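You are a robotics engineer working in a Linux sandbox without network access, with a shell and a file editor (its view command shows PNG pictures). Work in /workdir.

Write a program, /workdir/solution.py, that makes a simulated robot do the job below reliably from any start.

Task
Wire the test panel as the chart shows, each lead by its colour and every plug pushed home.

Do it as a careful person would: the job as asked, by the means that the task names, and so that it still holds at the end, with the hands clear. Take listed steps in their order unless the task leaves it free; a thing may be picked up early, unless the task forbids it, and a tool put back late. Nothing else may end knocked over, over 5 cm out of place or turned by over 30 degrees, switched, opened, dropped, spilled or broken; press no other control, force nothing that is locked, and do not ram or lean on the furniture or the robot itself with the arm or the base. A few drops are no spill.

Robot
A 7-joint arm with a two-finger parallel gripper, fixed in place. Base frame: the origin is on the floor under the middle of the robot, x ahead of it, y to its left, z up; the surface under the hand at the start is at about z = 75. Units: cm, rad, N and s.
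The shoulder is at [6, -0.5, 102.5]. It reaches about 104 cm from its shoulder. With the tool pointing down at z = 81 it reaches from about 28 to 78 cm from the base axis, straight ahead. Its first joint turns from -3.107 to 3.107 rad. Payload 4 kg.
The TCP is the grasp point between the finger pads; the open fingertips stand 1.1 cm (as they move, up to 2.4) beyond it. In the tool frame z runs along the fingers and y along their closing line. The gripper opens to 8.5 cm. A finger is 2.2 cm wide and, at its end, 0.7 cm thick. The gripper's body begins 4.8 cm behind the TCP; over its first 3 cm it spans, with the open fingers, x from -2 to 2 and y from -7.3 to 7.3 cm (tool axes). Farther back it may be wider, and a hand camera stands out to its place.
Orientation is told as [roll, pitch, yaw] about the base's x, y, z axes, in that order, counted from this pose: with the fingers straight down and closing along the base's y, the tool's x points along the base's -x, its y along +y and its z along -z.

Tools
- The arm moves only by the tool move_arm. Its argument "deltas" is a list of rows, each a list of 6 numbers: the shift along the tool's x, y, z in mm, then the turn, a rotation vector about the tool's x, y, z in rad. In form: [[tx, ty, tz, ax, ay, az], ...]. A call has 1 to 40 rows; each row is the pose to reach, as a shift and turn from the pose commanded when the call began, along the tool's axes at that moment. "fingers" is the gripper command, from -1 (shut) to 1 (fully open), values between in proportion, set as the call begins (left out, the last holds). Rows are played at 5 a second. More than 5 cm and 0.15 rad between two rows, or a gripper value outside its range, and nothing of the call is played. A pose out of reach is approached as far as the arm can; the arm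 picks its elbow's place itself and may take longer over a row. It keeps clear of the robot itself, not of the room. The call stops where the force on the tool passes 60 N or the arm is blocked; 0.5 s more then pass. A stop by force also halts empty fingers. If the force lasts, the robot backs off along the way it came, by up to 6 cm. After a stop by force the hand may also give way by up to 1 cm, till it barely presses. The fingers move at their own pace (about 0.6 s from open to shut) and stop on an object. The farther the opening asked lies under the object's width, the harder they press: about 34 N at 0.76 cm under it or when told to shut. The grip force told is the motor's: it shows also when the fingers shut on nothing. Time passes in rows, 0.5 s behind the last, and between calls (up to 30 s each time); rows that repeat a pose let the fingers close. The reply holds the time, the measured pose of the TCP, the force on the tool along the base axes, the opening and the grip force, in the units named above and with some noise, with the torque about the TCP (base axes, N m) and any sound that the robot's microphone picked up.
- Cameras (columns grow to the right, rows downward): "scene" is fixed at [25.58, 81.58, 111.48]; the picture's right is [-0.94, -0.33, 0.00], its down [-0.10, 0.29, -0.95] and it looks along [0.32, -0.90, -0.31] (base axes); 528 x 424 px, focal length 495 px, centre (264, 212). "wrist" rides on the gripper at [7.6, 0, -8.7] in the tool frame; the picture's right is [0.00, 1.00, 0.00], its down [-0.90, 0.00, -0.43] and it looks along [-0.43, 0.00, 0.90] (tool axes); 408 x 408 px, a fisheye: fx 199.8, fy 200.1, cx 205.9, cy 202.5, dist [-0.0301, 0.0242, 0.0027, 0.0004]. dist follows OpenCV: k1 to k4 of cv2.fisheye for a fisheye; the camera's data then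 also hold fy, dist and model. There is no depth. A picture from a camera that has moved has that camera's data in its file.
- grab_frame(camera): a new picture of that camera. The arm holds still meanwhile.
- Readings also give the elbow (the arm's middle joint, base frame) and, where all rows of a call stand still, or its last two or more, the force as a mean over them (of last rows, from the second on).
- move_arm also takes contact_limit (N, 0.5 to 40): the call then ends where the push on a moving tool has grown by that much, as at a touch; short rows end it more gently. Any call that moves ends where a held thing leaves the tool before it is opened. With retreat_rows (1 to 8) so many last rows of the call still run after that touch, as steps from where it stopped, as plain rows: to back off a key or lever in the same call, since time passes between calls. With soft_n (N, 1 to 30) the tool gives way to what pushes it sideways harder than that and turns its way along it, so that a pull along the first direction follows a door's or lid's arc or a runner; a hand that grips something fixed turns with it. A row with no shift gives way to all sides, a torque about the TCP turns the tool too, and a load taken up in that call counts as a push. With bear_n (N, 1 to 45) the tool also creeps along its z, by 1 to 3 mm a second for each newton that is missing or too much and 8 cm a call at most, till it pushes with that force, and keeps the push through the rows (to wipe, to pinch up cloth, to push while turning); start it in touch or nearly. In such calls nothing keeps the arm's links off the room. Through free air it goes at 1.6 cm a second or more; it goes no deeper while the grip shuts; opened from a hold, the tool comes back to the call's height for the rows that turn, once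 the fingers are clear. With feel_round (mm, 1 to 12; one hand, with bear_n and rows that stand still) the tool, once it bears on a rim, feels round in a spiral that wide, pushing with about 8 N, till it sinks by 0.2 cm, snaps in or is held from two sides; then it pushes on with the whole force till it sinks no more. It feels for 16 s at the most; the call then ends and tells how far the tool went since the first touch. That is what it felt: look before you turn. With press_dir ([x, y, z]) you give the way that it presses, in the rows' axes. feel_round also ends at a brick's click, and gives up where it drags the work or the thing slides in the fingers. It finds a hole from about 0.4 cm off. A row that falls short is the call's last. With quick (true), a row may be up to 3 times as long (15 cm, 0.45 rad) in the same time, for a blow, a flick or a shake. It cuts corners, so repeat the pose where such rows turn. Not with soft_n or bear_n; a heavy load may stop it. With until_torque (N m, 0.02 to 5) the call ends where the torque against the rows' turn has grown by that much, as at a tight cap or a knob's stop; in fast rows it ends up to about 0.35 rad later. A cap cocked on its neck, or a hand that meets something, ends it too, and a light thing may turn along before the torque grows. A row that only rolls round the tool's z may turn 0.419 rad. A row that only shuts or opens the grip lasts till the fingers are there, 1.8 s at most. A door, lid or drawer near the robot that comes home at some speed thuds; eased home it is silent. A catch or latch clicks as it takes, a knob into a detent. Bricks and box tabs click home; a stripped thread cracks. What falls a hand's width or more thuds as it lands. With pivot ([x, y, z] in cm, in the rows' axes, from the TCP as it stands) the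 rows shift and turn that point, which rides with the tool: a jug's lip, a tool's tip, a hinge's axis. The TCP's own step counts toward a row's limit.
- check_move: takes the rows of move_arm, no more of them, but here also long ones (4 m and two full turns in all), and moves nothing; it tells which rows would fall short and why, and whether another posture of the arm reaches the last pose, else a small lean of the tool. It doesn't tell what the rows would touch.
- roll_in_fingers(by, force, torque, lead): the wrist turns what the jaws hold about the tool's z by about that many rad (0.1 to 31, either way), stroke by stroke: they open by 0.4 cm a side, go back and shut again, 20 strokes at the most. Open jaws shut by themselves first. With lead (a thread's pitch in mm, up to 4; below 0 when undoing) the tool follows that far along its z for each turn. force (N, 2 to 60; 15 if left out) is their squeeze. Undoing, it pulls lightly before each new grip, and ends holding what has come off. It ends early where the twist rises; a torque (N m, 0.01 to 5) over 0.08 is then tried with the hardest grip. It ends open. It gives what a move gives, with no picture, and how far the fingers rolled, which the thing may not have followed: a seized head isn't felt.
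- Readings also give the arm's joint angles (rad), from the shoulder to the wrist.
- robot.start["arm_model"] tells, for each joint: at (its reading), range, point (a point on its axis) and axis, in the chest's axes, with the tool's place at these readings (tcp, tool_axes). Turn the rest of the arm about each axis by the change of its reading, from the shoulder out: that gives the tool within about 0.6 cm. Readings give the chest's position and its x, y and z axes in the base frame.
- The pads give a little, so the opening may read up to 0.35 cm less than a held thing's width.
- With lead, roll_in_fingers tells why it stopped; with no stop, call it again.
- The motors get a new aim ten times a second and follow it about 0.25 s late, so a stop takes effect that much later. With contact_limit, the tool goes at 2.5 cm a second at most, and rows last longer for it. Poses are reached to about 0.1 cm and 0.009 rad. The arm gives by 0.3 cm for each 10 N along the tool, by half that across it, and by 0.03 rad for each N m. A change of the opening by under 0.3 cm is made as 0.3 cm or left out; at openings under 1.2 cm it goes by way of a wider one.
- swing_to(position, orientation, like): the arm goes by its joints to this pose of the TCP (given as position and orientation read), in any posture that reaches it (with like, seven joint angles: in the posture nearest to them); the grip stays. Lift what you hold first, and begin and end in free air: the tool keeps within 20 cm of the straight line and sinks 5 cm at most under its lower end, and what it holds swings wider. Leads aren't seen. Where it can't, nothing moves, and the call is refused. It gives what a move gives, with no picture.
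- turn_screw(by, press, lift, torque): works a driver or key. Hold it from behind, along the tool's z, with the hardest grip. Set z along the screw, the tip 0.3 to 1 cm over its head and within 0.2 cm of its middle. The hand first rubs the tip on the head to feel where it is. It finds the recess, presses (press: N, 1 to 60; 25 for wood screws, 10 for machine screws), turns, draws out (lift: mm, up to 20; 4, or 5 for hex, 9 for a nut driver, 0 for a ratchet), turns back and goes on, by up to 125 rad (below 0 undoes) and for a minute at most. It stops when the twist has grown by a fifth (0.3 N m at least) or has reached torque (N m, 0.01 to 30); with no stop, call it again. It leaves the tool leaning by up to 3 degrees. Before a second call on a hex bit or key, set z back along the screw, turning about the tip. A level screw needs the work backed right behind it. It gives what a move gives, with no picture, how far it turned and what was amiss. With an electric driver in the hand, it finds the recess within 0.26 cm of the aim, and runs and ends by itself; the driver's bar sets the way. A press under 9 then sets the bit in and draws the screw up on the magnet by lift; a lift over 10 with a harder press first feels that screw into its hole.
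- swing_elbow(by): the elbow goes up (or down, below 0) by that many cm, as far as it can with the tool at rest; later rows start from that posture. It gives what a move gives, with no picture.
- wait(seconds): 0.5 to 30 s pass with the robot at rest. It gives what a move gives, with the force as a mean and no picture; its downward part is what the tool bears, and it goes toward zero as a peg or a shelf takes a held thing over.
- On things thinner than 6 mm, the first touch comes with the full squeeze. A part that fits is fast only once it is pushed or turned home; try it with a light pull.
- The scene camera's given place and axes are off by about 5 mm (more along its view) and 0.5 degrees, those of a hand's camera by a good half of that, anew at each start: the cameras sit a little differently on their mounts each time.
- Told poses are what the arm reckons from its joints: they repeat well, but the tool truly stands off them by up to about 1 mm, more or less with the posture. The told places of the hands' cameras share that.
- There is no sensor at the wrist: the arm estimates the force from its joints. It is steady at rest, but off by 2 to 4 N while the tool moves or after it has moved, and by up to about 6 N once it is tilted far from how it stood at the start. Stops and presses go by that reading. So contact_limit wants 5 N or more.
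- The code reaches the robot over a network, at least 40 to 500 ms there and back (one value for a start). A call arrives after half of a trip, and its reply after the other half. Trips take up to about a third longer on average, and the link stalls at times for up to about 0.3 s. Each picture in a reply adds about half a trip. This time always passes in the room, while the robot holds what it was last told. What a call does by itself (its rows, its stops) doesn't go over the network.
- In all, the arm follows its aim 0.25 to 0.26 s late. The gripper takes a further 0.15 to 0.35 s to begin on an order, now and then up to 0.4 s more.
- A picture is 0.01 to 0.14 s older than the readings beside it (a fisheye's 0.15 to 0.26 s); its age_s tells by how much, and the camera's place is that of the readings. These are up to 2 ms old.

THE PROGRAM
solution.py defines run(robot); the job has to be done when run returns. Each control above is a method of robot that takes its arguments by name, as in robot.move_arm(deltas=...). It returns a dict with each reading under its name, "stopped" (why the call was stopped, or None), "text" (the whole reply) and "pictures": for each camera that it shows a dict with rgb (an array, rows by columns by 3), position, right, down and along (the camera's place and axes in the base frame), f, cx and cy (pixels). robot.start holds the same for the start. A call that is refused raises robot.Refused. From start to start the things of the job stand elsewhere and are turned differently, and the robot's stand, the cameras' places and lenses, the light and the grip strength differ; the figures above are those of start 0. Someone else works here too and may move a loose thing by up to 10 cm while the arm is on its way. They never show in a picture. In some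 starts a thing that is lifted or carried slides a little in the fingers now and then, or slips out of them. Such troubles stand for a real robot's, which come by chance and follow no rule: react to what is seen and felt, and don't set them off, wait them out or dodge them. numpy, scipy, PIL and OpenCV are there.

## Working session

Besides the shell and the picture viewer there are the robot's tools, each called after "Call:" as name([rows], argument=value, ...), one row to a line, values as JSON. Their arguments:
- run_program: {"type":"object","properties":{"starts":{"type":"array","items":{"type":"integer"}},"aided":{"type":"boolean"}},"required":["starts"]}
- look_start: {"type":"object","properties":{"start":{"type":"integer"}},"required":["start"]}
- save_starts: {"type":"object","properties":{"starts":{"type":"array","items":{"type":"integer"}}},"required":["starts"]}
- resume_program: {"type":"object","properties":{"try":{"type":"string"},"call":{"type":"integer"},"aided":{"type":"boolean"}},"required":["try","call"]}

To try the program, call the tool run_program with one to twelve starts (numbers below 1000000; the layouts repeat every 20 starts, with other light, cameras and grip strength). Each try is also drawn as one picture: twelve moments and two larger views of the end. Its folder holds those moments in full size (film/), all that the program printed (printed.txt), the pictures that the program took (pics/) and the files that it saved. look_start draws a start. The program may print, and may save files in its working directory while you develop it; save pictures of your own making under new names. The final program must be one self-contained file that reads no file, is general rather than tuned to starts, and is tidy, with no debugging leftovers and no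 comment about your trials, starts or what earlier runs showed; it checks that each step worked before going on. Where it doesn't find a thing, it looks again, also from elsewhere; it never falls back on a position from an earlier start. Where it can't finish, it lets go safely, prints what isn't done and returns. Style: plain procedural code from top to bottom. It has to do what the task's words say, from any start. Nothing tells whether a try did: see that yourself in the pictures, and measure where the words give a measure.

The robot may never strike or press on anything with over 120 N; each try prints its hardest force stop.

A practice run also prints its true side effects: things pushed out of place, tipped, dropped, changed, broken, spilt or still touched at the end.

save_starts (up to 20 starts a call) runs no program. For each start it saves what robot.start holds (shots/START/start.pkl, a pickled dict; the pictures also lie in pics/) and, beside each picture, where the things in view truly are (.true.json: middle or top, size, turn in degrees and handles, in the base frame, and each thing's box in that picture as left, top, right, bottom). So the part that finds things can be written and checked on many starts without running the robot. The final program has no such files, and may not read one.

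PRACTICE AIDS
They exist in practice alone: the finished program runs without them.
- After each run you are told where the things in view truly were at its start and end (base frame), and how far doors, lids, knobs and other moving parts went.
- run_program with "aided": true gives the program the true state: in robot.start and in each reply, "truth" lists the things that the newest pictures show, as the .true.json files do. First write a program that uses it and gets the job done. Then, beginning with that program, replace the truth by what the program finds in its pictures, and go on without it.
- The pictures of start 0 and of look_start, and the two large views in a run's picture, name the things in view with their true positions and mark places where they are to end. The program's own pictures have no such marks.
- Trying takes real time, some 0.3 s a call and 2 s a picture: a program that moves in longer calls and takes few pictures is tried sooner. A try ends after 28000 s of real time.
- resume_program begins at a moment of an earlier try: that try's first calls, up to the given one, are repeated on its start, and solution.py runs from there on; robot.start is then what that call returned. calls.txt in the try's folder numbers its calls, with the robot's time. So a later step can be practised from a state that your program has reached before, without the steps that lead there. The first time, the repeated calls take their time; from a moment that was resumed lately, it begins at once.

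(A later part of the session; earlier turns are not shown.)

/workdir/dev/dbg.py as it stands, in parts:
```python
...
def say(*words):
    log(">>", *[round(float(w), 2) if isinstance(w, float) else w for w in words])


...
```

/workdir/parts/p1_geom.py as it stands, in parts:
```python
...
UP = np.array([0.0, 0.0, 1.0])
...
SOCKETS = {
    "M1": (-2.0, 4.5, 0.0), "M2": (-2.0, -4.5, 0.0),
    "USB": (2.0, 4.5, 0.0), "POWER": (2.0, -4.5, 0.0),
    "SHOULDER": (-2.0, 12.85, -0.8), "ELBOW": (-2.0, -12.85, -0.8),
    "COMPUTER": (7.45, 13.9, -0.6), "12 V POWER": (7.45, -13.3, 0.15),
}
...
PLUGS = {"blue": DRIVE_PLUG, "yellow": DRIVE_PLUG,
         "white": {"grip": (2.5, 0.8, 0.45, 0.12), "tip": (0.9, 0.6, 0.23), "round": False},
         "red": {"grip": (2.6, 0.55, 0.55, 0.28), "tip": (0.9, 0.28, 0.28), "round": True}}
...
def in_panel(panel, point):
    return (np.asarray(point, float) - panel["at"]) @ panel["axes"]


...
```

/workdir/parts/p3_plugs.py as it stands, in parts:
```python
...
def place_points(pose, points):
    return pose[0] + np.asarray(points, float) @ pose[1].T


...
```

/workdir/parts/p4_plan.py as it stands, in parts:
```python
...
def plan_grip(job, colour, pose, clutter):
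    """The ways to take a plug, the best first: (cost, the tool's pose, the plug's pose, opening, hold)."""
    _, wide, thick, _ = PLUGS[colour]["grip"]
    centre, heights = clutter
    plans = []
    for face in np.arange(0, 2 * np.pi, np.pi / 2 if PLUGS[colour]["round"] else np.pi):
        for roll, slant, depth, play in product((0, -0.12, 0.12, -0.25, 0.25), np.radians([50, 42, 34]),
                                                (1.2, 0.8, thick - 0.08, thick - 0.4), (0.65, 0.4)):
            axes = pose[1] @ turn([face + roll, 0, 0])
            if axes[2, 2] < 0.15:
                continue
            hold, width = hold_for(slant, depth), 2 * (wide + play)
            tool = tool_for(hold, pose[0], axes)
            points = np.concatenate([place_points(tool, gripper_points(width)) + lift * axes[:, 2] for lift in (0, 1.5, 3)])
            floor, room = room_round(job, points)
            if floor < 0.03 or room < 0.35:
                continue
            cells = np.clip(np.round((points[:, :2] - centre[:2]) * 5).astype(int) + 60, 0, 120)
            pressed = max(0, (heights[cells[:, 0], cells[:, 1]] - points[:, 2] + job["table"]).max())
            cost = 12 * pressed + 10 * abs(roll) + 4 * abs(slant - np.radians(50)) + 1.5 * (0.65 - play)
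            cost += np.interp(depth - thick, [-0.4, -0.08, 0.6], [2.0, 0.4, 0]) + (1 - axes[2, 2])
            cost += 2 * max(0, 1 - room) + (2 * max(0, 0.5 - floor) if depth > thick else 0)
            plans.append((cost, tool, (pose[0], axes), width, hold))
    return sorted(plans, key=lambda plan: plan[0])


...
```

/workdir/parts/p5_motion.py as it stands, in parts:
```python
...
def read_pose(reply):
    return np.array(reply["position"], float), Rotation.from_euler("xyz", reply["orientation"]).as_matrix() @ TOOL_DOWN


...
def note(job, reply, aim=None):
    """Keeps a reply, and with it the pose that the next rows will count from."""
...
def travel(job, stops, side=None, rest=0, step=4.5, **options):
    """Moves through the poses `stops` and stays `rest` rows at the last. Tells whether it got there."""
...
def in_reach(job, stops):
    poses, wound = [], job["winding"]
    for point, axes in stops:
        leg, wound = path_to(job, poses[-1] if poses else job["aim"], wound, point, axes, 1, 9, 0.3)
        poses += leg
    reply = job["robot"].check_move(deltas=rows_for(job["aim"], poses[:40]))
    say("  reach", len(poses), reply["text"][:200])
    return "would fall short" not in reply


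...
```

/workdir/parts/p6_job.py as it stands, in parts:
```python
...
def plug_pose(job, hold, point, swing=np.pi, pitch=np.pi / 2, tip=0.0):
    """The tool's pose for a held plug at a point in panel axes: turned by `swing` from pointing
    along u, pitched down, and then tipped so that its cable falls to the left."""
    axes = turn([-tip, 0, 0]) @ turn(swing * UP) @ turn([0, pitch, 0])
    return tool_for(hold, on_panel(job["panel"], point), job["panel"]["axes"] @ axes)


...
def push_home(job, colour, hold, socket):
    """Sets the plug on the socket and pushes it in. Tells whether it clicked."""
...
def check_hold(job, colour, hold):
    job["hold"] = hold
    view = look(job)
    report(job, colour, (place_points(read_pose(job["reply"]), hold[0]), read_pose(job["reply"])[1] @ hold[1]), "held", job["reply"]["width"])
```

```bash
cd /workdir; cat parts/p6_job.py dev/dbg.py dev/main3.py dev/mk.py dev/show.py
```

```text
# ---------------------------------------------------------------- the steps of the job

def panel_pose(job, point, swing=0.0, lean=0.0):
    """A pose of the tool given in panel axes."""
    axes = job["panel"]["axes"]
    return on_panel(job["panel"], point), tool_axes(np.arctan2(axes[1, 0], axes[0, 0]) + swing, lean)


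def measure_panel(job):
    """Finds the panel, then fits its pose and the hand camera's mount to pictures from all round."""
    job["panel"], score = rough_panel(make_view(job["robot"].start["pictures"]["scene"]))
    side = np.sign(job["winding"])
    travel(job, [panel_pose(job, [-6, 0, 21], np.pi, -0.3)], side, rest=2)
    views = [look(job)]
    job["panel"], score = lock_on_panel(views[0], job["panel"])
    for point, swing, lean in [([0, 0, 9], np.pi, -0.6), ([0, -8 * side, 11], side * np.pi / 2, 0), ([-8, 0, 10], 0, 0),
                               ([-3, 0, 7], 0, 0.55), ([0, 8 * side, 11], -side * np.pi / 2, 0)]:
        travel(job, [panel_pose(job, point, swing, lean)], side, rest=2)
        views.append(look(job))
    job["panel"], job["mount"], count, error = adjust([view["raw"] for view in views], job["panel"])
    job["table"] = job["panel"]["at"][2] - PANEL_HEIGHT
    job["gains"] = colour_gains(views, job["panel"])
    say("panel", job["panel"]["at"], score, count, error, job["gains"])
    return count >= 20 and error < 0.5


def survey(job, colour, places):
    """Looks down on the table from these places. Lists the plugs of that colour: (pose, picture)."""
    found = []
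    for u, v in places:
        hop(job, panel_pose(job, [u, v, 16]), 18, rest=2, fingers=opening(3.0))
        view = look(job)
        for score, pose in spot_plugs(view, colour, job["gains"], job["panel"]):
            if score > 0.45:
                found.append((score - 0.01 * np.linalg.norm(pose[0] - view["at"]), pose, view))
    plugs = []
    for score, pose, view in sorted(found, key=lambda item: -item[0]):
        if all(np.linalg.norm(pose[0] - other[0]) > 5 for other, _ in plugs):
            plugs.append((pose, view))
            say("  spotted", colour, round(score, 2), in_panel(job["panel"], pose[0]))
    return plugs


def locate(job, colour, pose, first_view, lying):
    """Looks closely from three sides at a spotted plug. Returns its pose and the pictures, or None."""
    middle, across = place_points(pose, [-1.3, 0, 0]), pose[1][:, 1]
    heading = np.arctan2(pose[1][1, 0], pose[1][0, 0])
    goals = [view_pose(job, middle, offset, heading) for offset in (9 * across, -9 * across)]
    views = []
    for goal in sorted((goal for goal in goals if goal), key=lambda goal: np.linalg.norm(goal[0] - job["aim"][0])):
        hop(job, goal, 8 if lying else 16, rest=2)
        views.append(look(job))
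    views += [first_view] * (len(views) < 2)
    ray = (first_view["at"] - middle) / (first_view["at"] - middle)[2]
    guesses = [nudged((pose[0] + ray * height, pose[1]), np.array([0, 0, 0, 0, pitch, 0]))
               for height, pitch in ((0, 0), (0.7, 0.3), (1.4, 0.6), (2.2, 0.9), (3.2, 0.6))[:2 if lying else 5]]
    pose, match = max((fit_outline(views, colour, job["gains"], guess, [1, 1, 1, 0.01, 0.5, 0.5], (4.0,))
                       for guess in guesses), key=lambda fit: fit[1])
    pose, match = fit_outline(views, colour, job["gains"], pose, [1, 1, 1, 0.01, 0.5, 0.5], (3.0, 2.0))
    say("  outline", round(match, 2))
    if match < 0.75:
        return None
    rolls = (0, 0.8) if PLUGS[colour]["round"] else (0, 0.8, 1.57, -0.8)
    fits = [fit_faces(views, colour, (pose[0], pose[1] @ turn([roll, 0, 0])), [0.5, 0.5, 0.5, 0.7, 0.3, 0.3]) for roll in rolls]
    pose, cost = min(fits, key=lambda fit: fit[1])
    report(job, colour, pose, "faces", [(round(c, 2), roll_of(p)) for p, c in fits])
    thick = PLUGS[colour]["grip"][2]
    flat = turn(np.arctan2(pose[1][1, 0], pose[1][0, 0]) * UP)
    if abs(pose[1][2, 0]) < 0.09 and place_points(pose, [-1.3, 0, 0])[2] - job["table"] < thick + 0.15:
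        if abs(pose[1][2, 1]) < 0.25 or PLUGS[colour]["round"]:
            pose = (np.array([*pose[0][:2], job["table"] + thick]), flat)
    return pose, views


def take(job, colour, pose, views):
    """Grips a plug. Returns its pose in tool axes, or None."""
    plans = plan_grip(job, colour, pose, clutter_map(job, views, colour, pose[0]))
    for cost, (point, axes), plug, width, hold in plans[:12]:
        away = plug[1][:, 2]
        if in_reach(job, [(point + 3 * away + 6 * UP, axes), (point, axes)]):
            break
    else:
        return None
    say("  plan", round(cost, 2), "width", width, "hold", hold[0], "slant", np.degrees(np.arccos(hold[1][0, 0])), "up", away[2])
    if not hop(job, (point + 3 * away, axes), 10, side=1, rest=3, fingers=opening(width)):
        return None
    view = look(job)
    seen, match = fit_outline([view], colour, job["gains"], plug, [1, 1, 0.01, 0.01, 0.01, 0.3], (3.0, 2.0))
    say("  confirm", round(match, 2), (seen[0] - plug[0]) @ plug[1])
    if match < 0.6 or np.linalg.norm(seen[0] - plug[0]) > 0.5:
        return None
    travel(job, [(point + 1.0 * away, axes)], 1, step=1.0)
    travel(job, [(point, axes)], 1, rest=2, step=0.25, contact_limit=7)
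    reply = set_fingers(job, 0)
    tool = read_pose(reply)
    hold = ((plug[0] - tool[0]) @ tool[1] * [1, 0, 1], hold[1])
    say("  gripped", reply["width"], hold[0], "short", (tool[0] - point) @ plug[1])
    if abs(reply["width"] - 2 * PLUGS[colour]["grip"][1] + 0.03) > 0.2:
        set_fingers(job, width)
        travel(job, [(point + 5 * away, axes)], 1)
        return None
    travel(job, [(point + 2 * away + 3 * UP, axes)], 1, rest=2, step=1.5)
    check_hold(job, colour, hold)
    return hold


def plug_pose(job, hold, point, swing=np.pi, pitch=np.pi / 2, tip=0.0):
    """The tool's pose for a held plug at a point in panel axes: turned by `swing` from pointing
    along u, pitched down, and then tipped so that its cable falls to the left."""
    axes = turn([-tip, 0, 0]) @ turn(swing * UP) @ turn([0, pitch, 0])
    return tool_for(hold, on_panel(job["panel"], point), job["panel"]["axes"] @ axes)


def trail(job, hold, socket):
    """Lifts the whole lead and draws it toward the socket, so that its far plug lies in front and left of it."""
    u, v, w = SOCKETS[socket]
    point, axes = job["aim"]
    upright = tool_axes(heading_of(axes))
    travel(job, [(point + 8 * UP, upright), plug_pose(job, hold, [-20, v + 12, 21], np.pi / 2, 0.87),
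                 plug_pose(job, hold, [-21, v + 12, 21], np.pi, 0.87)], 1, rest=2, step=3)
    peek(job, "hang")
    travel(job, [plug_pose(job, hold, [-23, v + 9, 17], np.pi, 1.1, 0.5),
                 plug_pose(job, hold, [-23, v, 5], np.pi, 1.2, 0.7)], 1, step=2, rest=1)
    peek(job, "laid")
    travel(job, [plug_pose(job, hold, [u - 3, v, w + 5], np.pi, 1.5, 0.3)], 1, step=2)


def push_home(job, colour, hold, socket):
    """Sets the plug on the socket and pushes it in. Tells whether it clicked."""
    place = np.array(SOCKETS[socket])
    tip = PLUGS[colour]["tip"][0]

    def offset():
        return in_panel(job["panel"], place_points(read_pose(job["reply"]), hold[0])) - place

    travel(job, [plug_pose(job, hold, place + [0, 0, tip + 2.5])], 1, rest=2, step=3)
    check_hold(job, colour, hold)
    job["heard"], drift = [], np.zeros(3)
    for du in (0.05, 0.25, -0.15):
        for height in (1.0, 0.35):
            travel(job, [plug_pose(job, hold, place + drift + [du, 0, tip + height])], 1, rest=2, step=0.5)
            drift[:2] += 0.8 * ([du, 0] - offset()[:2])
        travel(job, [plug_pose(job, hold, place + drift + [du, 0, -1.3])], 1, rest=1, step=0.2, contact_limit=17)
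        say("  push", du, drift, offset(), job["reply"]["contact_force"], job["heard"])
        if "snap" not in job["heard"] and offset()[2] < tip - 0.3:
            point, axes = read_pose(job["reply"])
            travel(job, [(point - 2.2 * UP, axes)], 1, rest=2, step=0.2, contact_limit=32)
            say("  again", offset(), job["reply"]["contact_force"], job["heard"])
        check_hold(job, colour, hold)
        if "snap" in job["heard"]:
            return True
    return False


def let_go(job, width):
    point, axes = read_pose(job["reply"])
    travel(job, [(point, axes)], 1, rest=1)
    set_fingers(job, width)
    travel(job, [(point - 7 * axes[:, 2], axes), (point - 14 * axes[:, 2] + 3 * UP, axes)], 1, step=2.5)


def first_plug(job, colour, socket):
    plugs = survey(job, colour, [(-26, 18), (-26, -18)])
    options = []
    for pose, view in plugs[:3]:
        plans = plan_grip(job, colour, pose, clutter_map(job, [view], colour, pose[0]))
        options.append((plans[0][0] if plans else 20, pose, view))
        say("  option", options[-1][0])
    for _, pose, view in sorted(options, key=lambda option: option[0]):
        found = locate(job, colour, pose, view, True)
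        hold = found and take(job, colour, *found)
        if hold:
            trail(job, hold, socket)
            done = push_home(job, colour, hold, socket)
            let_go(job, 2 * PLUGS[colour]["grip"][1] + 1.3)
            peek(job, "first in")
            return done
    return False


def second_plug(job, colour, first, socket):
    plugs = survey(job, colour, [(-24, SOCKETS[first][1] + 13)])
    for pose, view in plugs[:1]:
        found = locate(job, colour, pose, view, False)
        hold = found and take(job, colour, *found)
        if hold:
            u, v, w = SOCKETS[socket]
            point, axes = job["aim"]
            travel(job, [(point + 5 * UP, axes), plug_pose(job, hold, [-10, (v + in_panel(job["panel"], point)[1]) / 2, 7], 2.8, 1.2),
                         plug_pose(job, hold, [-8, v, 7])], 1, step=3)
            done = push_home(job, colour, hold, socket)
            let_go(job, 2 * PLUGS[colour]["grip"][1] + 1.3)
            peek(job, "second in")
            return done
    return False


def check_hold(job, colour, hold):
    job["hold"] = hold
    view = look(job)
    report(job, colour, (place_points(read_pose(job["reply"]), hold[0]), read_pose(job["reply"])[1] @ hold[1]), "held", job["reply"]["width"])


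# ---- development only
import pickle as _pickle
_LOG = {"shots": [], "events": [], "truth": []}
_look, _note = look, note
_FILE = open("log.txt", "w")
np.set_printoptions(precision=2, suppress=True, linewidth=200)


def log(*words):
    print(*words, file=_FILE, flush=True)


def say(*words):
    log(">>", *[round(float(w), 2) if isinstance(w, float) else w for w in words])


def _keep(job, c, reply):
    c = dict(c); c["truth"] = reply.get("truth"); c["pose"] = read_pose(job["reply"]); c["gains"] = job.get("gains")
    c["width"] = job["reply"]["width"]; c["mount"] = job["mount"]; c["panel"] = job.get("panel"); c["time"] = job["reply"]["time"]
    _LOG["shots"].append(c); _LOG["truth"] = reply.get("truth") or []
    job["calls"] = job.get("calls", 0) + 1
    return c


def look(job):
    reply = job["robot"].grab_frame(camera="wrist")
    c = _keep(job, reply["pictures"]["wrist"], reply)
    log(">> [shot %d]" % (len(_LOG["shots"]) - 1))
    view = make_view(c, job["mount"]); view["n"] = len(_LOG["shots"]) - 1
    return view


def peek(job, tag):
    reply = job["robot"].grab_frame(camera="scene")
    _keep(job, reply["pictures"]["scene"], reply)
    h = np.degrees(np.arctan2(job["panel"]["axes"][1, 0], job["panel"]["axes"][0, 0]))
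    say("[scene %d]" % (len(_LOG["shots"]) - 1), tag, "t%.0f" % job["reply"]["time"], *["%s y%d t%d;" % (in_panel(job["panel"], t["centre"]).round(1), (t["yaw"] - h + 90) % 180 - 90, t["tilt"])
        for t in _LOG["truth"] if t["name"] == job.get("colour", "") + " plug"])


def roll_of(pose):
    return int((np.degrees(Rotation.from_matrix(pose[1]).as_euler("xyz")[0]) + 90) % 180 - 90)


def report(job, colour, pose, tag, *more):
    L = PLUGS[colour]; c = place_points(pose, [(L["tip"][0] - L["grip"][0] - SLEEVE) / 2, 0, 0])
    ts = [t for t in _LOG["truth"] if t["name"] == colour + " plug"]
    _LOG["events"].append((tag, colour, pose, len(_LOG["shots"]) - 1))
    text = ""
    if ts:
        t = min(ts, key=lambda t: np.linalg.norm(c - t["centre"]))
        yaw = np.degrees(np.arctan2(pose[1][1, 1], pose[1][0, 1]))
        text = "err(d,w,n) %s yaw %.1f tilt %.1f" % ((c - t["centre"]) @ pose[1], (yaw - t["yaw"] + 90) % 180 - 90, np.degrees(np.arccos(abs(pose[1][2, 0]))) - t["tilt"])
    say("  " + tag, in_panel(job["panel"], c).round(1), "rpy", np.degrees(Rotation.from_matrix(job["panel"]["axes"].T @ pose[1]).as_euler("xyz")).round(0) if abs(pose[1][2, 0]) < 0.99 else "", text, *more)


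def note(job, reply, aim=None):
    _note(job, reply, aim)
    job["calls"] = job.get("calls", 0) + 1
    log("   t%.1f" % reply["time"], in_panel(job["panel"], reply["position"]) if "panel" in job else "", np.round(reply["orientation"], 2), "F", reply["contact_force"], "w", reply["width"],
          "q", np.round(reply["joint angles"], 2), "el", reply["elbow"][2], reply.get("heard") or "", str(reply["stopped"] or "")[:70])
    return reply


def dump():
    _pickle.dump(_LOG["shots"], open("shots.pkl", "wb"))
    _pickle.dump(_LOG["events"], open("events.pkl", "wb"))
    _pickle.dump(_LOG["jobs"], open("jobs.pkl", "wb"))


_LOG["jobs"] = {}
_note2 = note


def note(job, reply, aim=None):
    _note2(job, reply, aim)
    _LOG["jobs"][round(reply["time"], 1)] = _pickle.dumps({k: v for k, v in job.items() if k not in ("robot", "reply", "views")})
    return reply


def resumed(robot):
    job = _pickle.loads(STATE); job["robot"] = robot
    aim = job["aim"]
    note(job, robot.move_arm(deltas=[[0] * 6]), aim)
    return job


def run(robot):
    job = {"robot": robot, "arm": read_arm(robot.start), "mount": np.zeros(6), "heard": [], "seated": []}
    note(job, robot.start)
    try:
        measure_panel(job)
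        for colour, first, second in LEADS:
            job["colour"] = colour
            say("=====", colour)
            if not first_plug(job, colour, first):
                break
            job["seated"].append(first)
            if not second_plug(job, colour, first, second):
                break
            job["seated"].append(second)
        print(job["seated"])
    finally:
        dump()
"""mk.py main [run_start time]: builds solution.py; with a run, embeds the job state at that time and prints the call number"""
import sys,glob,pickle
text=''.join(open(f).read() for f in sorted(glob.glob('parts/p*.py')))+open('dev/dbg.py').read()
if len(sys.argv)>2:
    n,s=sys.argv[2].split('_'); run=f'runs/{int(n):03d}_start{s}'; t=float(sys.argv[3])
    jobs=pickle.load(open(run+'/jobs.pkl','rb')); key=min(jobs,key=lambda k:abs(k-t))
    text+='\nSTATE = %r\n'%jobs[key]
    calls=[l.split() for l in open(run+'/calls.txt') if l[0].isdigit()]
    print(run,min((c for c in calls if c[3]=='move_arm'),key=lambda c:abs(float(c[1])-key)),key)
text+=open(f'dev/{sys.argv[1]}.py').read()
compile(text,'solution.py','exec'); open('solution.py','w').write(text)
import sys,glob,pickle; sys.path.insert(0,'dev')
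from geo import *
a=sys.argv[1].split('_')
run=glob.glob(f'runs/{int(a[0]):03d}_'+('start'+a[1] if len(a)>1 else '*'))[0]
sh=pickle.load(open(run+'/shots.pkl','rb'))
idx=eval(sys.argv[2]) if len(sys.argv)>2 else range(len(sh))
ims=[]
for i in idx:
    im=sh[i]['rgb']
    if im.shape[1]>408: im=(255*(im[8:416,60:468]/255)**0.7).astype(np.uint8)
    im=im.copy(); cv2.putText(im,str(i),(2,14),0,.5,(255,255,0)); ims.append(im)
save('pics/a.png',montage(ims,int(sys.argv[3]) if len(sys.argv)>3 else 4))
```

View /workdir/start0/pics/000_scene.png

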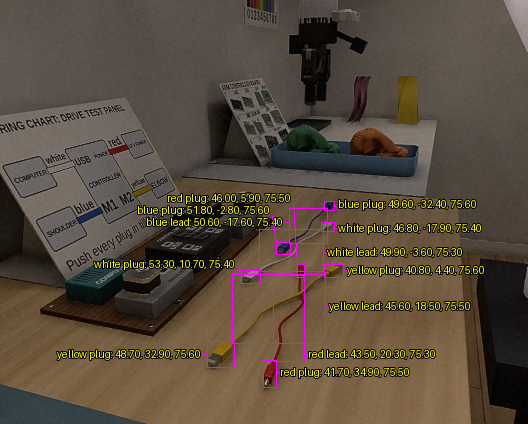

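```bash
cd /workdir; cat dev/main5.py dev/main6.py dev/geo.py; ls runs; grep '>>' runs/012_start0/log.txt; python3 dev/show.py 12_0 'range(6,22)'
```

```text
def truth_tilt(job, colour, socket):
    ts = [t for t in job["reply"]["truth"] if t["name"] == colour + " plug"]
    t = min(ts, key=lambda t: np.linalg.norm(on_panel(job["panel"], SOCKETS[socket]) - t["centre"]))
    return t["tilt"], (in_panel(job["panel"], t["centre"]) - SOCKETS[socket]).round(1)


def run(robot):
    job = resumed(robot); colour, socket = COLOUR, SOCKET
    place = np.array(SOCKETS[socket]); tip = PLUGS[colour]["tip"][0]; thick = PLUGS[colour]["grip"][2]
    hold = hold_for(np.radians(50), thick - 0.08)
    def offset():
        return in_panel(job["panel"], place_points(read_pose(job["reply"]), hold[0])) - place
    look(job)
    for method, du, dv, tilt in TRIALS:
        travel(job, [read_pose(job["reply"])], 1, rest=1); set_fingers(job, 2.9)
        # regrip with the plug tilted about the patch so that its tip lies toward +u by tilt
        true = nudged(hold, np.zeros(6)); pivot = place_points(hold, [-1.8, 0, 0]); A = hold[1] @ turn([0, np.radians(tilt), 0])
        true = (pivot + 1.8 * A[:, 0], A)
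        goal = plug_pose(job, true, place + [0.06, 0, 0])
        travel(job, [goal], 1, rest=2); travel(job, [(goal[0] + goal[0] - read_pose(job["reply"])[0], goal[1])], 1, rest=2)
        set_fingers(job, 0)
        travel(job, [(job["aim"][0] + 2.5 * UP, job["aim"][1])], 1, step=0.5)
        job["heard"], drift = [], np.zeros(3)
        for height in (1.0, 0.35):
            travel(job, [plug_pose(job, hold, place + drift + [du, dv, tip + height])], 1, rest=2, step=0.5)
            drift[:2] += 0.8 * ([du, dv] - offset()[:2])
        t0 = job["reply"]["time"]; out = [method, du, dv, tilt, "tipu %.2f" % (du - 0.06 + np.radians(tilt) * (1.8 + tip)), truth_tilt(job, colour, socket)[0]]
        axes = job["aim"][1]
        if method == "A":
            travel(job, [plug_pose(job, hold, place + drift + [du, dv, -1.3])], 1, rest=1, step=0.2, contact_limit=17)
        else:
            more = {"pivot": [float(x) for x in place_points(hold, [tip, 0, 0])]} if "p" in method else {}
            note(job, robot.move_arm(deltas=[[0] * 6] * 3, bear_n=int(method[1:3]), feel_round=4, press_dir=[float(x) for x in -UP @ axes], **more))
            out += [str(job["reply"]["stopped"])[18:50], "turn", (turn_between(axes, job["aim"][1]) @ job["panel"]["axes"]).round(2)]
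        out += [offset().round(2), truth_tilt(job, colour, socket)[0], "%.1fs" % (job["reply"]["time"] - t0)]
        for k in range(2):
            if "snap" not in job["heard"] and offset()[2] < tip - 0.12:
                point, axes = read_pose(job["reply"])
                travel(job, [(point - 2.2 * UP, axes)], 1, rest=2, step=0.2, contact_limit=32)
                out += ["again", offset().round(2), truth_tilt(job, colour, socket)[0]]
        print(*out, job["heard"])
        if "snap" not in job["heard"]:
            travel(job, [plug_pose(job, hold, place + [0.06, 0, tip + 0.3])], 1, rest=2, step=0.5)
            note(job, robot.move_arm(deltas=[[0] * 6] * 3, bear_n=24, feel_round=6, press_dir=[float(x) for x in -UP @ job["aim"][1]]))
            print("   recover", offset().round(2), truth_tilt(job, colour, socket)[0], job["heard"])
        if "snap" not in job["heard"]:
            break


def run(robot):
    job = resumed(robot)
    try:
        job["seated"] = ["USB"]; second_plug(job, "white", "USB", "COMPUTER")
    finally:
        dump()
import json, numpy as np, cv2
from PIL import Image
def load(path):
    c=json.load(open(path.replace('.png','.json')))
    c['rgb']=np.array(Image.open(path).convert('RGB'))
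    return c
def cam_axes(c):
    R=np.array([c['right'],c['down'],c['along']],float)
    u,_,vt=np.linalg.svd(R); return u@vt
def project(c,P):
    P=np.asarray(P,float)
    q=(P-np.array(c['position']))@cam_axes(c).T
    if c.get('model')=='fisheye':
        r=np.hypot(q[...,0],q[...,1])+1e-12
        t=np.arctan2(r,q[...,2]); k=c['dist']; t2=t*t
        d=t*(1+t2*(k[0]+t2*(k[1]+t2*(k[2]+t2*k[3]))))
        return np.stack([c['cx']+c['f']*d*q[...,0]/r,c['cy']+c['fy']*d*q[...,1]/r],-1)
    return np.stack([c['cx']+c['f']*q[...,0]/q[...,2],c['cy']+c['f']*q[...,1]/q[...,2]],-1)
def rays(c,uv):
    uv=np.asarray(uv,float)
    x=(uv[...,0]-c['cx'])/c['f']; y=(uv[...,1]-c['cy'])/c.get('fy',c['f'])
    if c.get('model')=='fisheye':
        d=np.hypot(x,y)+1e-12; t=d.copy(); k=c['dist']
        for _ in range(10):
            t2=t*t; t=d/(1+t2*(k[0]+t2*(k[1]+t2*(k[2]+t2*k[3]))))
        v=np.stack([np.sin(t)*x/d,np.sin(t)*y/d,np.cos(t)],-1)
    else:
        v=np.stack([x,y,np.ones_like(x)],-1); v/=np.linalg.norm(v,axis=-1,keepdims=True)
    return v@cam_axes(c)
def on_plane(c,uv,z):
    v=rays(c,uv); p=np.array(c['position'])
    return p+v*((z-p[2])/v[...,2])[...,None]
def ortho(c,x0,x1,y0,y1,z,s):
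    """up = +x, left = +y"""
    xs=np.arange(x1,x0,-1/s); ys=np.arange(y1,y0,-1/s)
    X,Y=np.meshgrid(xs,ys,indexing='ij')
    uv=project(c,np.stack([X,Y,np.full_like(X,z)],-1)).astype(np.float32)
    return cv2.remap(c['rgb'],uv[...,0]-0.5,uv[...,1]-0.5,cv2.INTER_CUBIC)
def grid(im,x0,x1,y0,y1,s,step=5):
    im=im.copy()
    for x in np.arange(np.ceil(x0/step)*step,x1,step):
        r=int(round((x1-x)*s)); cv2.line(im,(0,r),(12,r),(255,0,255),1); cv2.putText(im,f'{x:g}',(14,r+4),0,0.4,(255,0,255))
    for y in np.arange(np.ceil(y0/step)*step,y1,step):
        r=int(round((y1-y)*s)); cv2.line(im,(r,0),(r,12),(255,0,255),1); cv2.putText(im,f'{y:g}',(r-8,24),0,0.4,(255,0,255))
    return im
def save(p,im): Image.fromarray(np.clip(im,0,255).astype(np.uint8)).save(p)
def montage(ims,n):
    h=max(i.shape[0] for i in ims); w=max(i.shape[1] for i in ims)
    M=np.zeros((h*((len(ims)+n-1)//n),w*n,3),np.uint8)
    for k,i in enumerate(ims): M[k//n*h:k//n*h+i.shape[0],k%n*w:k%n*w+i.shape[1]]=i
    return M
002_start1
003_start0
004_start0
005_start0
006_start0
007_start0
008_start1
008_start10
008_start3
008_start9
009_start0
009_start14
009_start19
010_start0
010_start10
010_start3
011_start0
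012_start0
012_start10
012_start12
012_start3
013_start0
014_start0
015_start0
>> [shot 0]
>> [shot 1]
>> [shot 2]
>> [shot 3]
>> [shot 4]
>> [shot 5]
>> panel [66.55  6.75 79.44] 0.9170996 34 0.12 [1.   1.05 1.12]
>> ===== white
>> [shot 6]
>> [shot 7]
>>   spotted white 0.63 [-20.32 -25.96  -3.97]
>>   spotted white 0.58 [-13.18   5.46  -3.97]
>>   option 0.4
>>   option 0.4
>> [shot 8]
>> [shot 9]
>>   outline 0.92
>>   faces [-19.9 -24.6  -4.2] rpy [   1.    4. -102.] err(d,w,n) [-0.04 -0.12 -0.12] yaw 0.8 tilt -3.6 [(2.73, 1), (4.52, 38), (3.81, -72), (4.5, -37)]
>>   plan 0.4 width 2.9 hold [0.29 0.   3.43] slant 50.0 up 1.0
>> [shot 10]
>>   confirm 0.99 [ 0.14 -0.02 -0.  ]
>>   gripped 1.6 [ 0.31 -0.    3.42] short [-0.01 -0.03 -0.03]
>> [shot 11]
>>   held [-19.9 -24.7   1. ] rpy [   0.   -0. -102.] err(d,w,n) [ 0.1   0.05 -0.02] yaw 0.9 tilt -0.1 1.6
>> [scene 12] hang t58 [-15.6  12.6   0.5] y61 t6; [-20.   16.5  22.1] y87 t40;
>> [scene 13] laid t62 [-13.5  11.8  -3.6] y53 t90; [-22.4   5.4   6. ] y87 t44;
>> [shot 14]
>>   held [2.  4.4 4.7] rpy  err(d,w,n) [ 0.04  0.05 -0.02] yaw 1.0 tilt -0.9 1.6
>>   push 0.05 [-0.    0.04  0.  ] [ 0.07 -0.02  0.  ] [0.5, -0.7, -5.6] ['snap']
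>> [shot 15]
>>   held [2.1 4.5 1.4] rpy  err(d,w,n) [ 0.11  0.06 -0.01] yaw 1.0 tilt -0.8 1.6
>> [scene 16] first in t79 [-11.   12.5  -3.7] y64 t84; [2.1 4.5 1.5] y88 t1;
>> [shot 17]
>>   spotted white 0.69 [-12.58  13.12  -3.97]
>> [shot 18]
>> [shot 19]
>>   outline 0.9
>>   faces [-11.1  12.4  -3.9] rpy [ -6.   9. 154.] err(d,w,n) [ 0.1   0.07 -0.13] yaw -0.2 tilt -2.7 [(2.89, -5), (4.72, 36), (4.5, 84), (3.84, -42)]Traceback (most recent call last):
  File "/workdir/dev/show.py", line 9, in <module>
    im=sh[i]['rgb']
       ~~^^^
IndexError: list index out of range
```

```bash
cd /workdir; python3 dev/show.py 12_0 'range(4,20)'
```

```text
(no output)
```

View /workdir/pics/a.png

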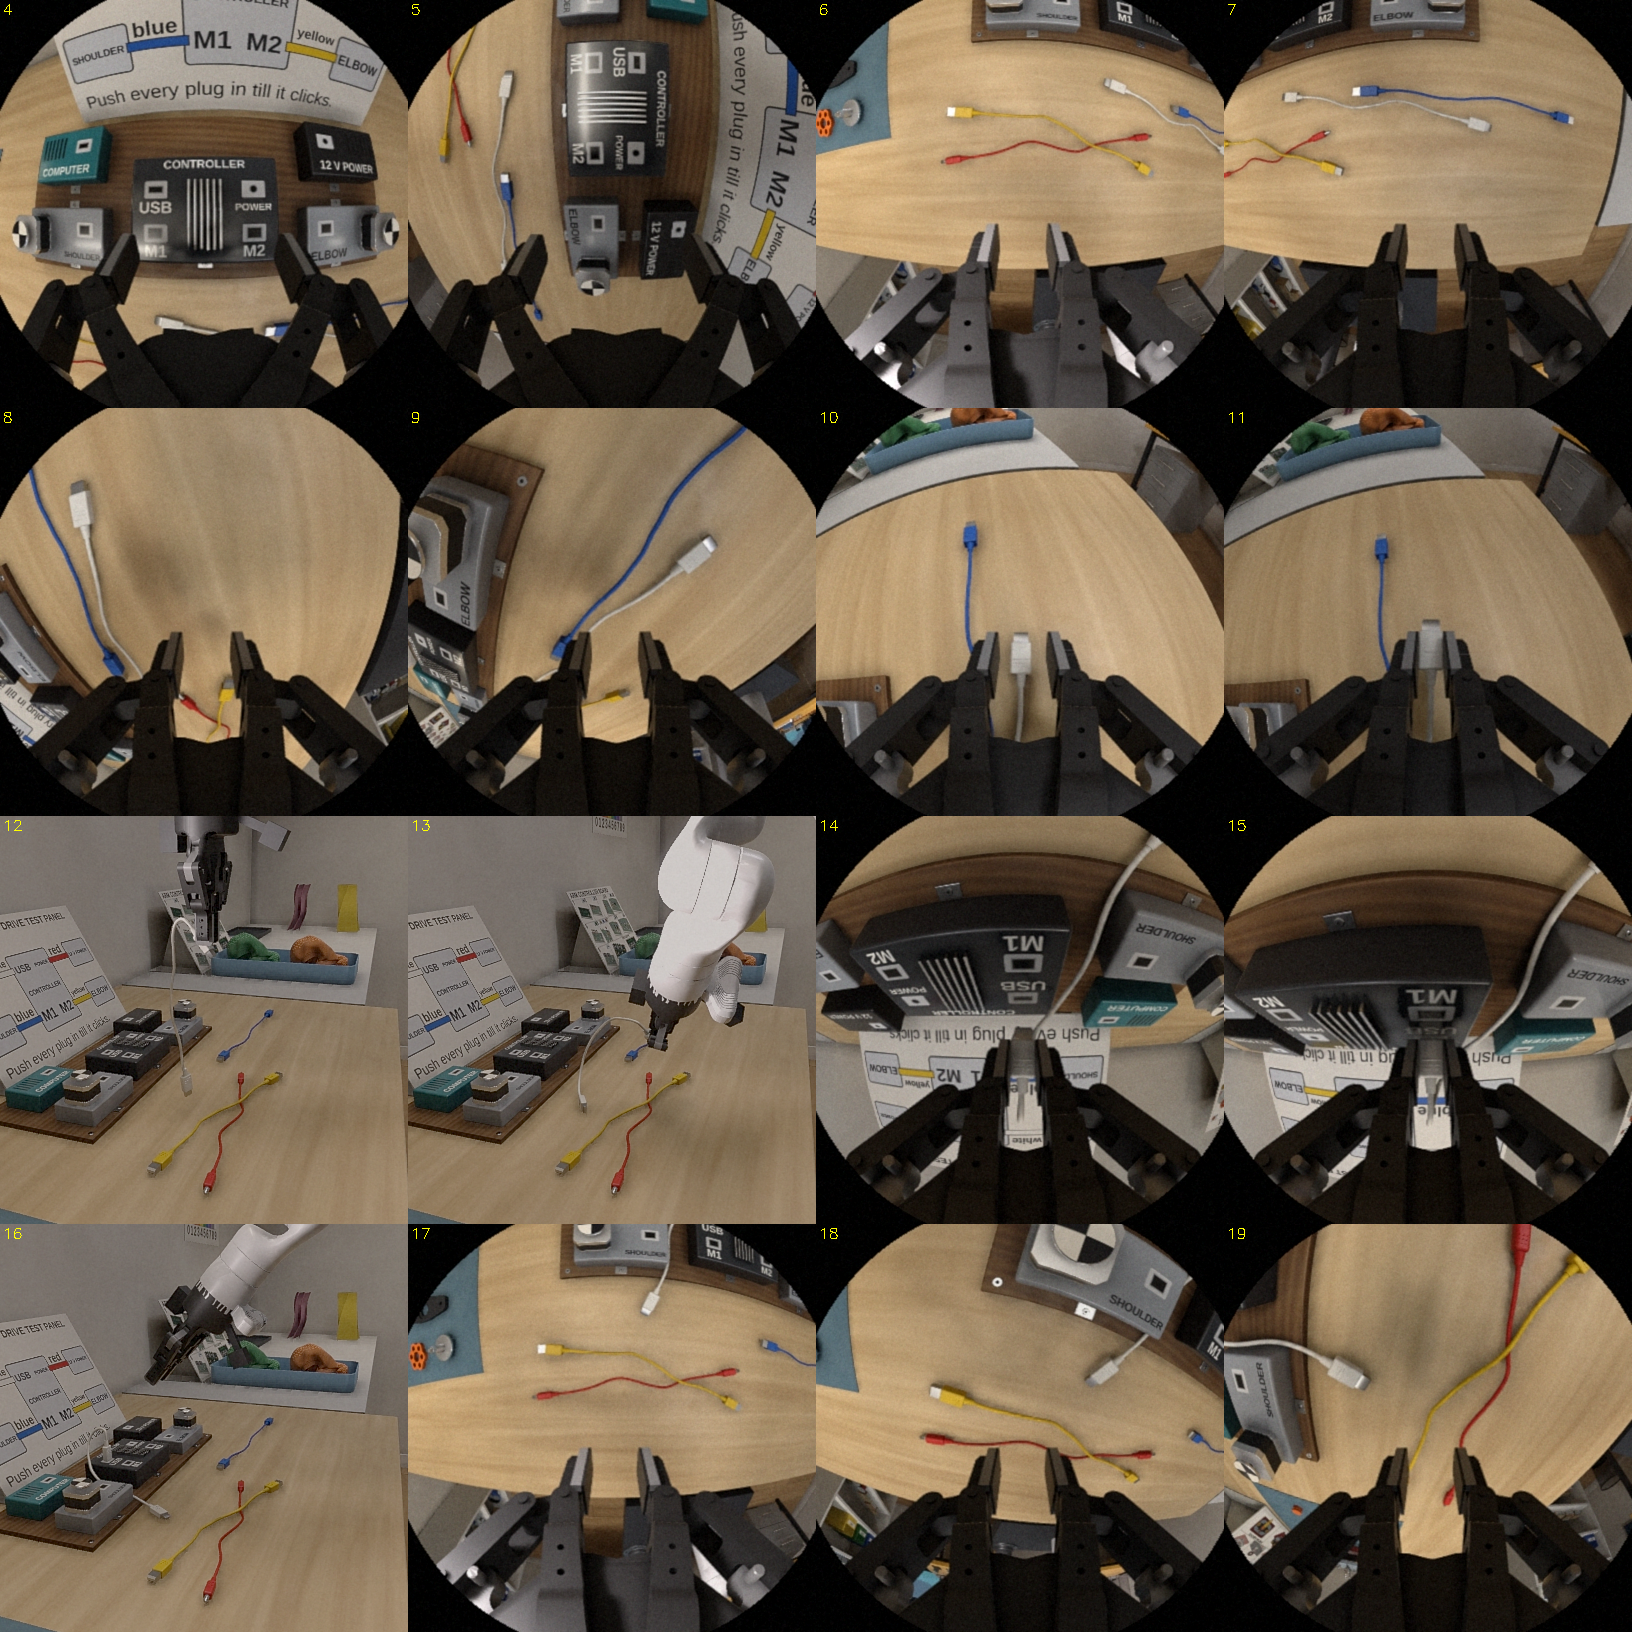

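```bash
cd /workdir; python3 - <<'E'
import re
s=open('parts/p6_job.py').read()
a=s.index('def push_home'); b=s.index('def let_go')
s=s[:a]+'''def push_home(job, colour, hold, socket):
    """Sets the plug on the socket, feels for the hole and pushes it in. Tells whether it clicked."""
    place = np.array(SOCKETS[socket])
    tip = PLUGS[colour]["tip"][0]

    def offset():
        return in_panel(job["panel"], place_points(read_pose(job["reply"]), hold[0])) - place

    travel(job, [plug_pose(job, hold, place + [0, 0, tip + 2.5], pitch=1.53)], 1, rest=2, step=3)
    check_hold(job, colour, hold)
    job["heard"], drift = [], np.zeros(3)
    for du in (0.0, 0.25, -0.25):
        for height in (1.0, 0.35):
            travel(job, [plug_pose(job, hold, place + drift + [du + 0.08, 0, tip + height], pitch=1.53)], 1, rest=2, step=0.5)
            drift[:2] += 0.8 * ([du + 0.08, 0] - offset()[:2])
        t0 = job["reply"]["time"]
        note(job, job["robot"].move_arm(deltas=[[0] * 6] * 3, bear_n=24, feel_round=4,
                                        press_dir=(-UP @ job["aim"][1]).tolist(),
                                        pivot=place_points(hold, [tip, 0, 0]).tolist()))
        say("  push", socket, du, offset(), job["reply"]["contact_force"], job["heard"], job["reply"]["time"] - t0, str(job["reply"]["stopped"])[18:50])
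        if "snap" not in job["heard"] and offset()[2] < tip - 0.12:
            point, axes = read_pose(job["reply"])
            travel(job, [(point - 2.2 * UP, axes)], 1, rest=2, step=0.2, contact_limit=32)
            say("  again", offset(), job["reply"]["contact_force"], job["heard"])
        check_hold(job, colour, hold)
        if "snap" in job["heard"]:
            return True
    return False


'''+s[b:]
open('parts/p6_job.py','w').write(s)
s=open('parts/p4_plan.py').read()
s=s.replace("np.radians([50, 42, 34])","np.radians([50, 46, 42])")
open('parts/p4_plan.py','w').write(s)
s=open('parts/p5_motion.py').read()
s=s.replace('''    say("  reach", len(poses), reply["text"][:200])\n''','''    if "would fall short" in reply:\n        say("  reach", len(poses), reply["text"][:120])\n''')
open('parts/p5_motion.py','w').write(s)
E
python3 dev/mk.py main3
```

```text
(no output)
```

Call:
run_program(starts=[0,10,6,13], aided=true)

```text
start 0: the program ran to its end; ended at 315 s after 168 calls; force stops 0; side effects: none; picture: runs/016_start0/film.png
truly, at the start (base frame, cm): blue lead middle [50.6, -17.6, 75.4]; blue plug middle [51.8, -2.8, 75.6], turned -4.0 degrees; blue plug middle [49.6, -32.4, 75.6], turned -4.0 degrees; yellow lead middle [45.6, 18.5, 75.5]; yellow plug middle [48.7, 32.9, 75.6], turned -8.0 degrees; yellow plug middle [40.8, 4.4, 75.6], turned -21.0 degrees; white lead middle [49.9, -3.6, 75.3]; white plug middle [53.3, 10.7, 75.4], turned -13.0 degrees; white plug middle [46.8, -17.9, 75.4], turned -13.0 degrees; red lead middle [43.5, 20.3, 75.3]; red plug middle [41.7, 34.9, 75.5], turned 6.0 degrees; red plug middle [46.0, 5.9, 75.5], turned 13.0 degrees
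truly, at the end (base frame, cm): blue lead middle [64.1, 14.9, 79.5]; blue plug middle [64.6, 11.3, 80.6], turned 90.0 degrees; blue plug middle [54.3, 22.0, 75.7], turned 140.0 degrees; yellow lead middle [40.7, 19.0, 75.4]; yellow plug middle [46.2, 32.5, 75.6], turned -37.0 degrees; yellow plug middle [40.3, 4.5, 75.6], turned 7.0 degrees; white lead middle [74.3, 14.2, 84.8]; white plug middle [74.2, 20.7, 80.3], turned -90.0 degrees; white plug middle [68.6, 11.3, 80.9], turned -91.0 degrees; red lead middle [72.0, -0.7, 83.6]; red plug middle [74.1, -6.6, 80.8], turned -89.0 degrees; red plug middle [68.6, 2.3, 80.8], turned -90.0 degrees; wiring chart middle [89.0, 3.1, 88.3], turned -89.0 degrees
['USB', 'COMPUTER', 'POWER', '12 V POWER', 'M1']

start 10: the program ran to its end; ended at 314 s after 170 calls; force stops 0; side effects: none; picture: runs/016_start10/film.png
truly, at the start (base frame, cm): blue lead middle [46.4, -3.5, 75.4]; blue plug middle [48.6, 11.2, 75.6], turned -8.0 degrees; blue plug middle [44.4, -18.2, 75.6], turned -8.0 degrees; yellow lead middle [47.7, 33.0, 75.4]; yellow plug middle [48.1, 47.8, 75.6], turned -2.0 degrees; yellow plug middle [47.3, 18.1, 75.6], turned -2.0 degrees; white lead middle [54.6, -4.3, 75.3]; white plug middle [56.2, 10.3, 75.4], turned -6.0 degrees; white plug middle [53.1, -18.8, 75.4], turned -6.0 degrees; red lead middle [43.4, 30.1, 75.3]; red plug middle [42.7, 44.7, 75.5], turned 3.0 degrees; red plug middle [44.0, 15.4, 75.5], turned 3.0 degrees
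truly, at the end (base frame, cm): blue lead middle [64.4, 24.6, 79.7]; blue plug middle [53.9, 30.3, 75.8], turned -70.0 degrees; blue plug middle [64.6, 21.2, 80.7], turned -91.0 degrees; yellow lead middle [47.7, 33.0, 75.4]; yellow plug middle [48.1, 47.8, 75.6], turned -2.0 degrees; yellow plug middle [47.3, 18.1, 75.6], turned -2.0 degrees; white lead middle [74.3, 24.3, 84.9]; white plug middle [74.1, 30.6, 80.2], turned -89.0 degrees; white plug middle [68.6, 21.2, 80.9], turned -91.0 degrees; red lead middle [71.9, 9.2, 83.6]; red plug middle [68.6, 12.2, 80.8], turned 90.0 degrees; hub cap middle [68.3, 61.3, 75.8], turned 90.0 degrees; bearing bridge middle [60.8, 69.8, 75.7], turned -93.0 degrees
['USB', 'COMPUTER', 'POWER', '12 V POWER', 'M1']

start 6: the program ran to its end; ended at 115 s after 51 calls; force stops 0; side effects: none; picture: runs/016_start6/film.png
truly, at the start (base frame, cm): blue lead middle [15.7, -37.0, 75.4]; blue plug middle [29.3, -31.1, 75.6], turned -66.0 degrees; blue plug middle [2.2, -43.2, 75.6], turned -66.0 degrees; yellow lead middle [40.7, -45.9, 75.4]; yellow plug middle [55.5, -45.6, 75.6], turned -89.0 degrees; yellow plug middle [25.9, -46.1, 75.6], turned -89.0 degrees; white lead middle [2.7, -50.8, 75.3]; white plug middle [17.3, -52.4, 75.4], turned -96.0 degrees; white plug middle [-11.9, -49.4, 75.4], turned -96.0 degrees; red lead middle [37.4, -40.7, 75.3]; red plug middle [52.1, -41.0, 75.5], turned -91.0 degrees; red plug middle [22.8, -40.3, 75.5], turned -91.0 degrees
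truly, at the end (base frame, cm): blue lead middle [15.7, -37.0, 75.4]; blue plug middle [29.3, -31.1, 75.6], turned -66.0 degrees; blue plug middle [2.2, -43.2, 75.6], turned -66.0 degrees; yellow lead middle [40.7, -45.9, 75.4]; yellow plug middle [55.6, -45.6, 75.6], turned -89.0 degrees; yellow plug middle [25.9, -46.1, 75.6], turned -89.0 degrees; white lead middle [34.8, -61.5, 79.6]; white plug middle [39.7, -50.1, 75.9], turned 154.0 degrees; white plug middle [31.3, -63.6, 80.8], turned -180.0 degrees; red lead middle [37.4, -40.7, 75.3]; red plug middle [52.1, -41.0, 75.5], turned -91.0 degrees; red plug middle [22.8, -40.3, 75.5], turned -92.0 degrees; output flange middle [74.2, -47.3, 77.6], turned -170.0 degrees; hub cap middle [71.3, -63.3, 75.8], turned 0.0 degrees; bearing bridge middle [79.7, -55.8, 75.7], turned 177.0 degrees; lobed disc middle [83.8, -47.3, 75.7], turned -160.0 degrees
['USB']

start 13: the program ran to its end; ended at 363 s after 166 calls; force stops 0; side effects: none; picture: runs/016_start13/film.png
truly, at the start (base frame, cm): blue lead middle [45.3, -4.1, 75.4]; blue plug middle [44.9, 10.7, 75.6], turned 2.0 degrees; blue plug middle [45.8, -18.9, 75.6], turned 2.0 degrees; yellow lead middle [37.3, 24.9, 75.4]; yellow plug middle [40.3, 39.4, 75.6], turned -12.0 degrees; yellow plug middle [34.1, 10.4, 75.6], turned -12.0 degrees; white lead middle [56.1, -2.9, 75.3]; white plug middle [57.2, 11.7, 75.4], turned -4.0 degrees; white plug middle [55.2, -17.6, 75.4], turned -4.0 degrees; red lead middle [56.8, 36.0, 75.3]; red plug middle [59.0, 50.5, 75.5], turned -9.0 degrees; red plug middle [54.4, 21.5, 75.5], turned -9.0 degrees
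truly, at the end (base frame, cm): blue lead middle [63.6, 27.2, 80.8]; blue plug middle [64.6, 21.3, 80.7], turned 90.0 degrees; blue plug middle [53.6, 35.1, 76.1], turned -172.0 degrees; yellow lead middle [37.3, 24.9, 75.4]; yellow plug middle [40.3, 39.4, 75.6], turned -12.0 degrees; yellow plug middle [34.1, 10.4, 75.6], turned -12.0 degrees; white lead middle [74.5, 24.5, 84.8]; white plug middle [74.2, 30.7, 80.3], turned -90.0 degrees; white plug middle [68.7, 21.3, 80.9], turned -90.0 degrees; red lead middle [72.0, 9.2, 83.5]; red plug middle [68.6, 12.3, 80.8], turned 90.0 degrees; red plug middle [74.2, 3.4, 80.8], turned 90.0 degrees; output flange middle [52.3, 64.3, 77.6], turned -80.0 degrees; hub cap middle [68.3, 61.3, 75.8], turned 90.0 degrees; bearing bridge middle [60.8, 69.8, 75.7], turned -93.0 degrees; lobed disc middle [52.3, 73.8, 75.7], turned -70.0 degrees
['USB', 'COMPUTER', 'POWER', '12 V POWER', 'M1']
```

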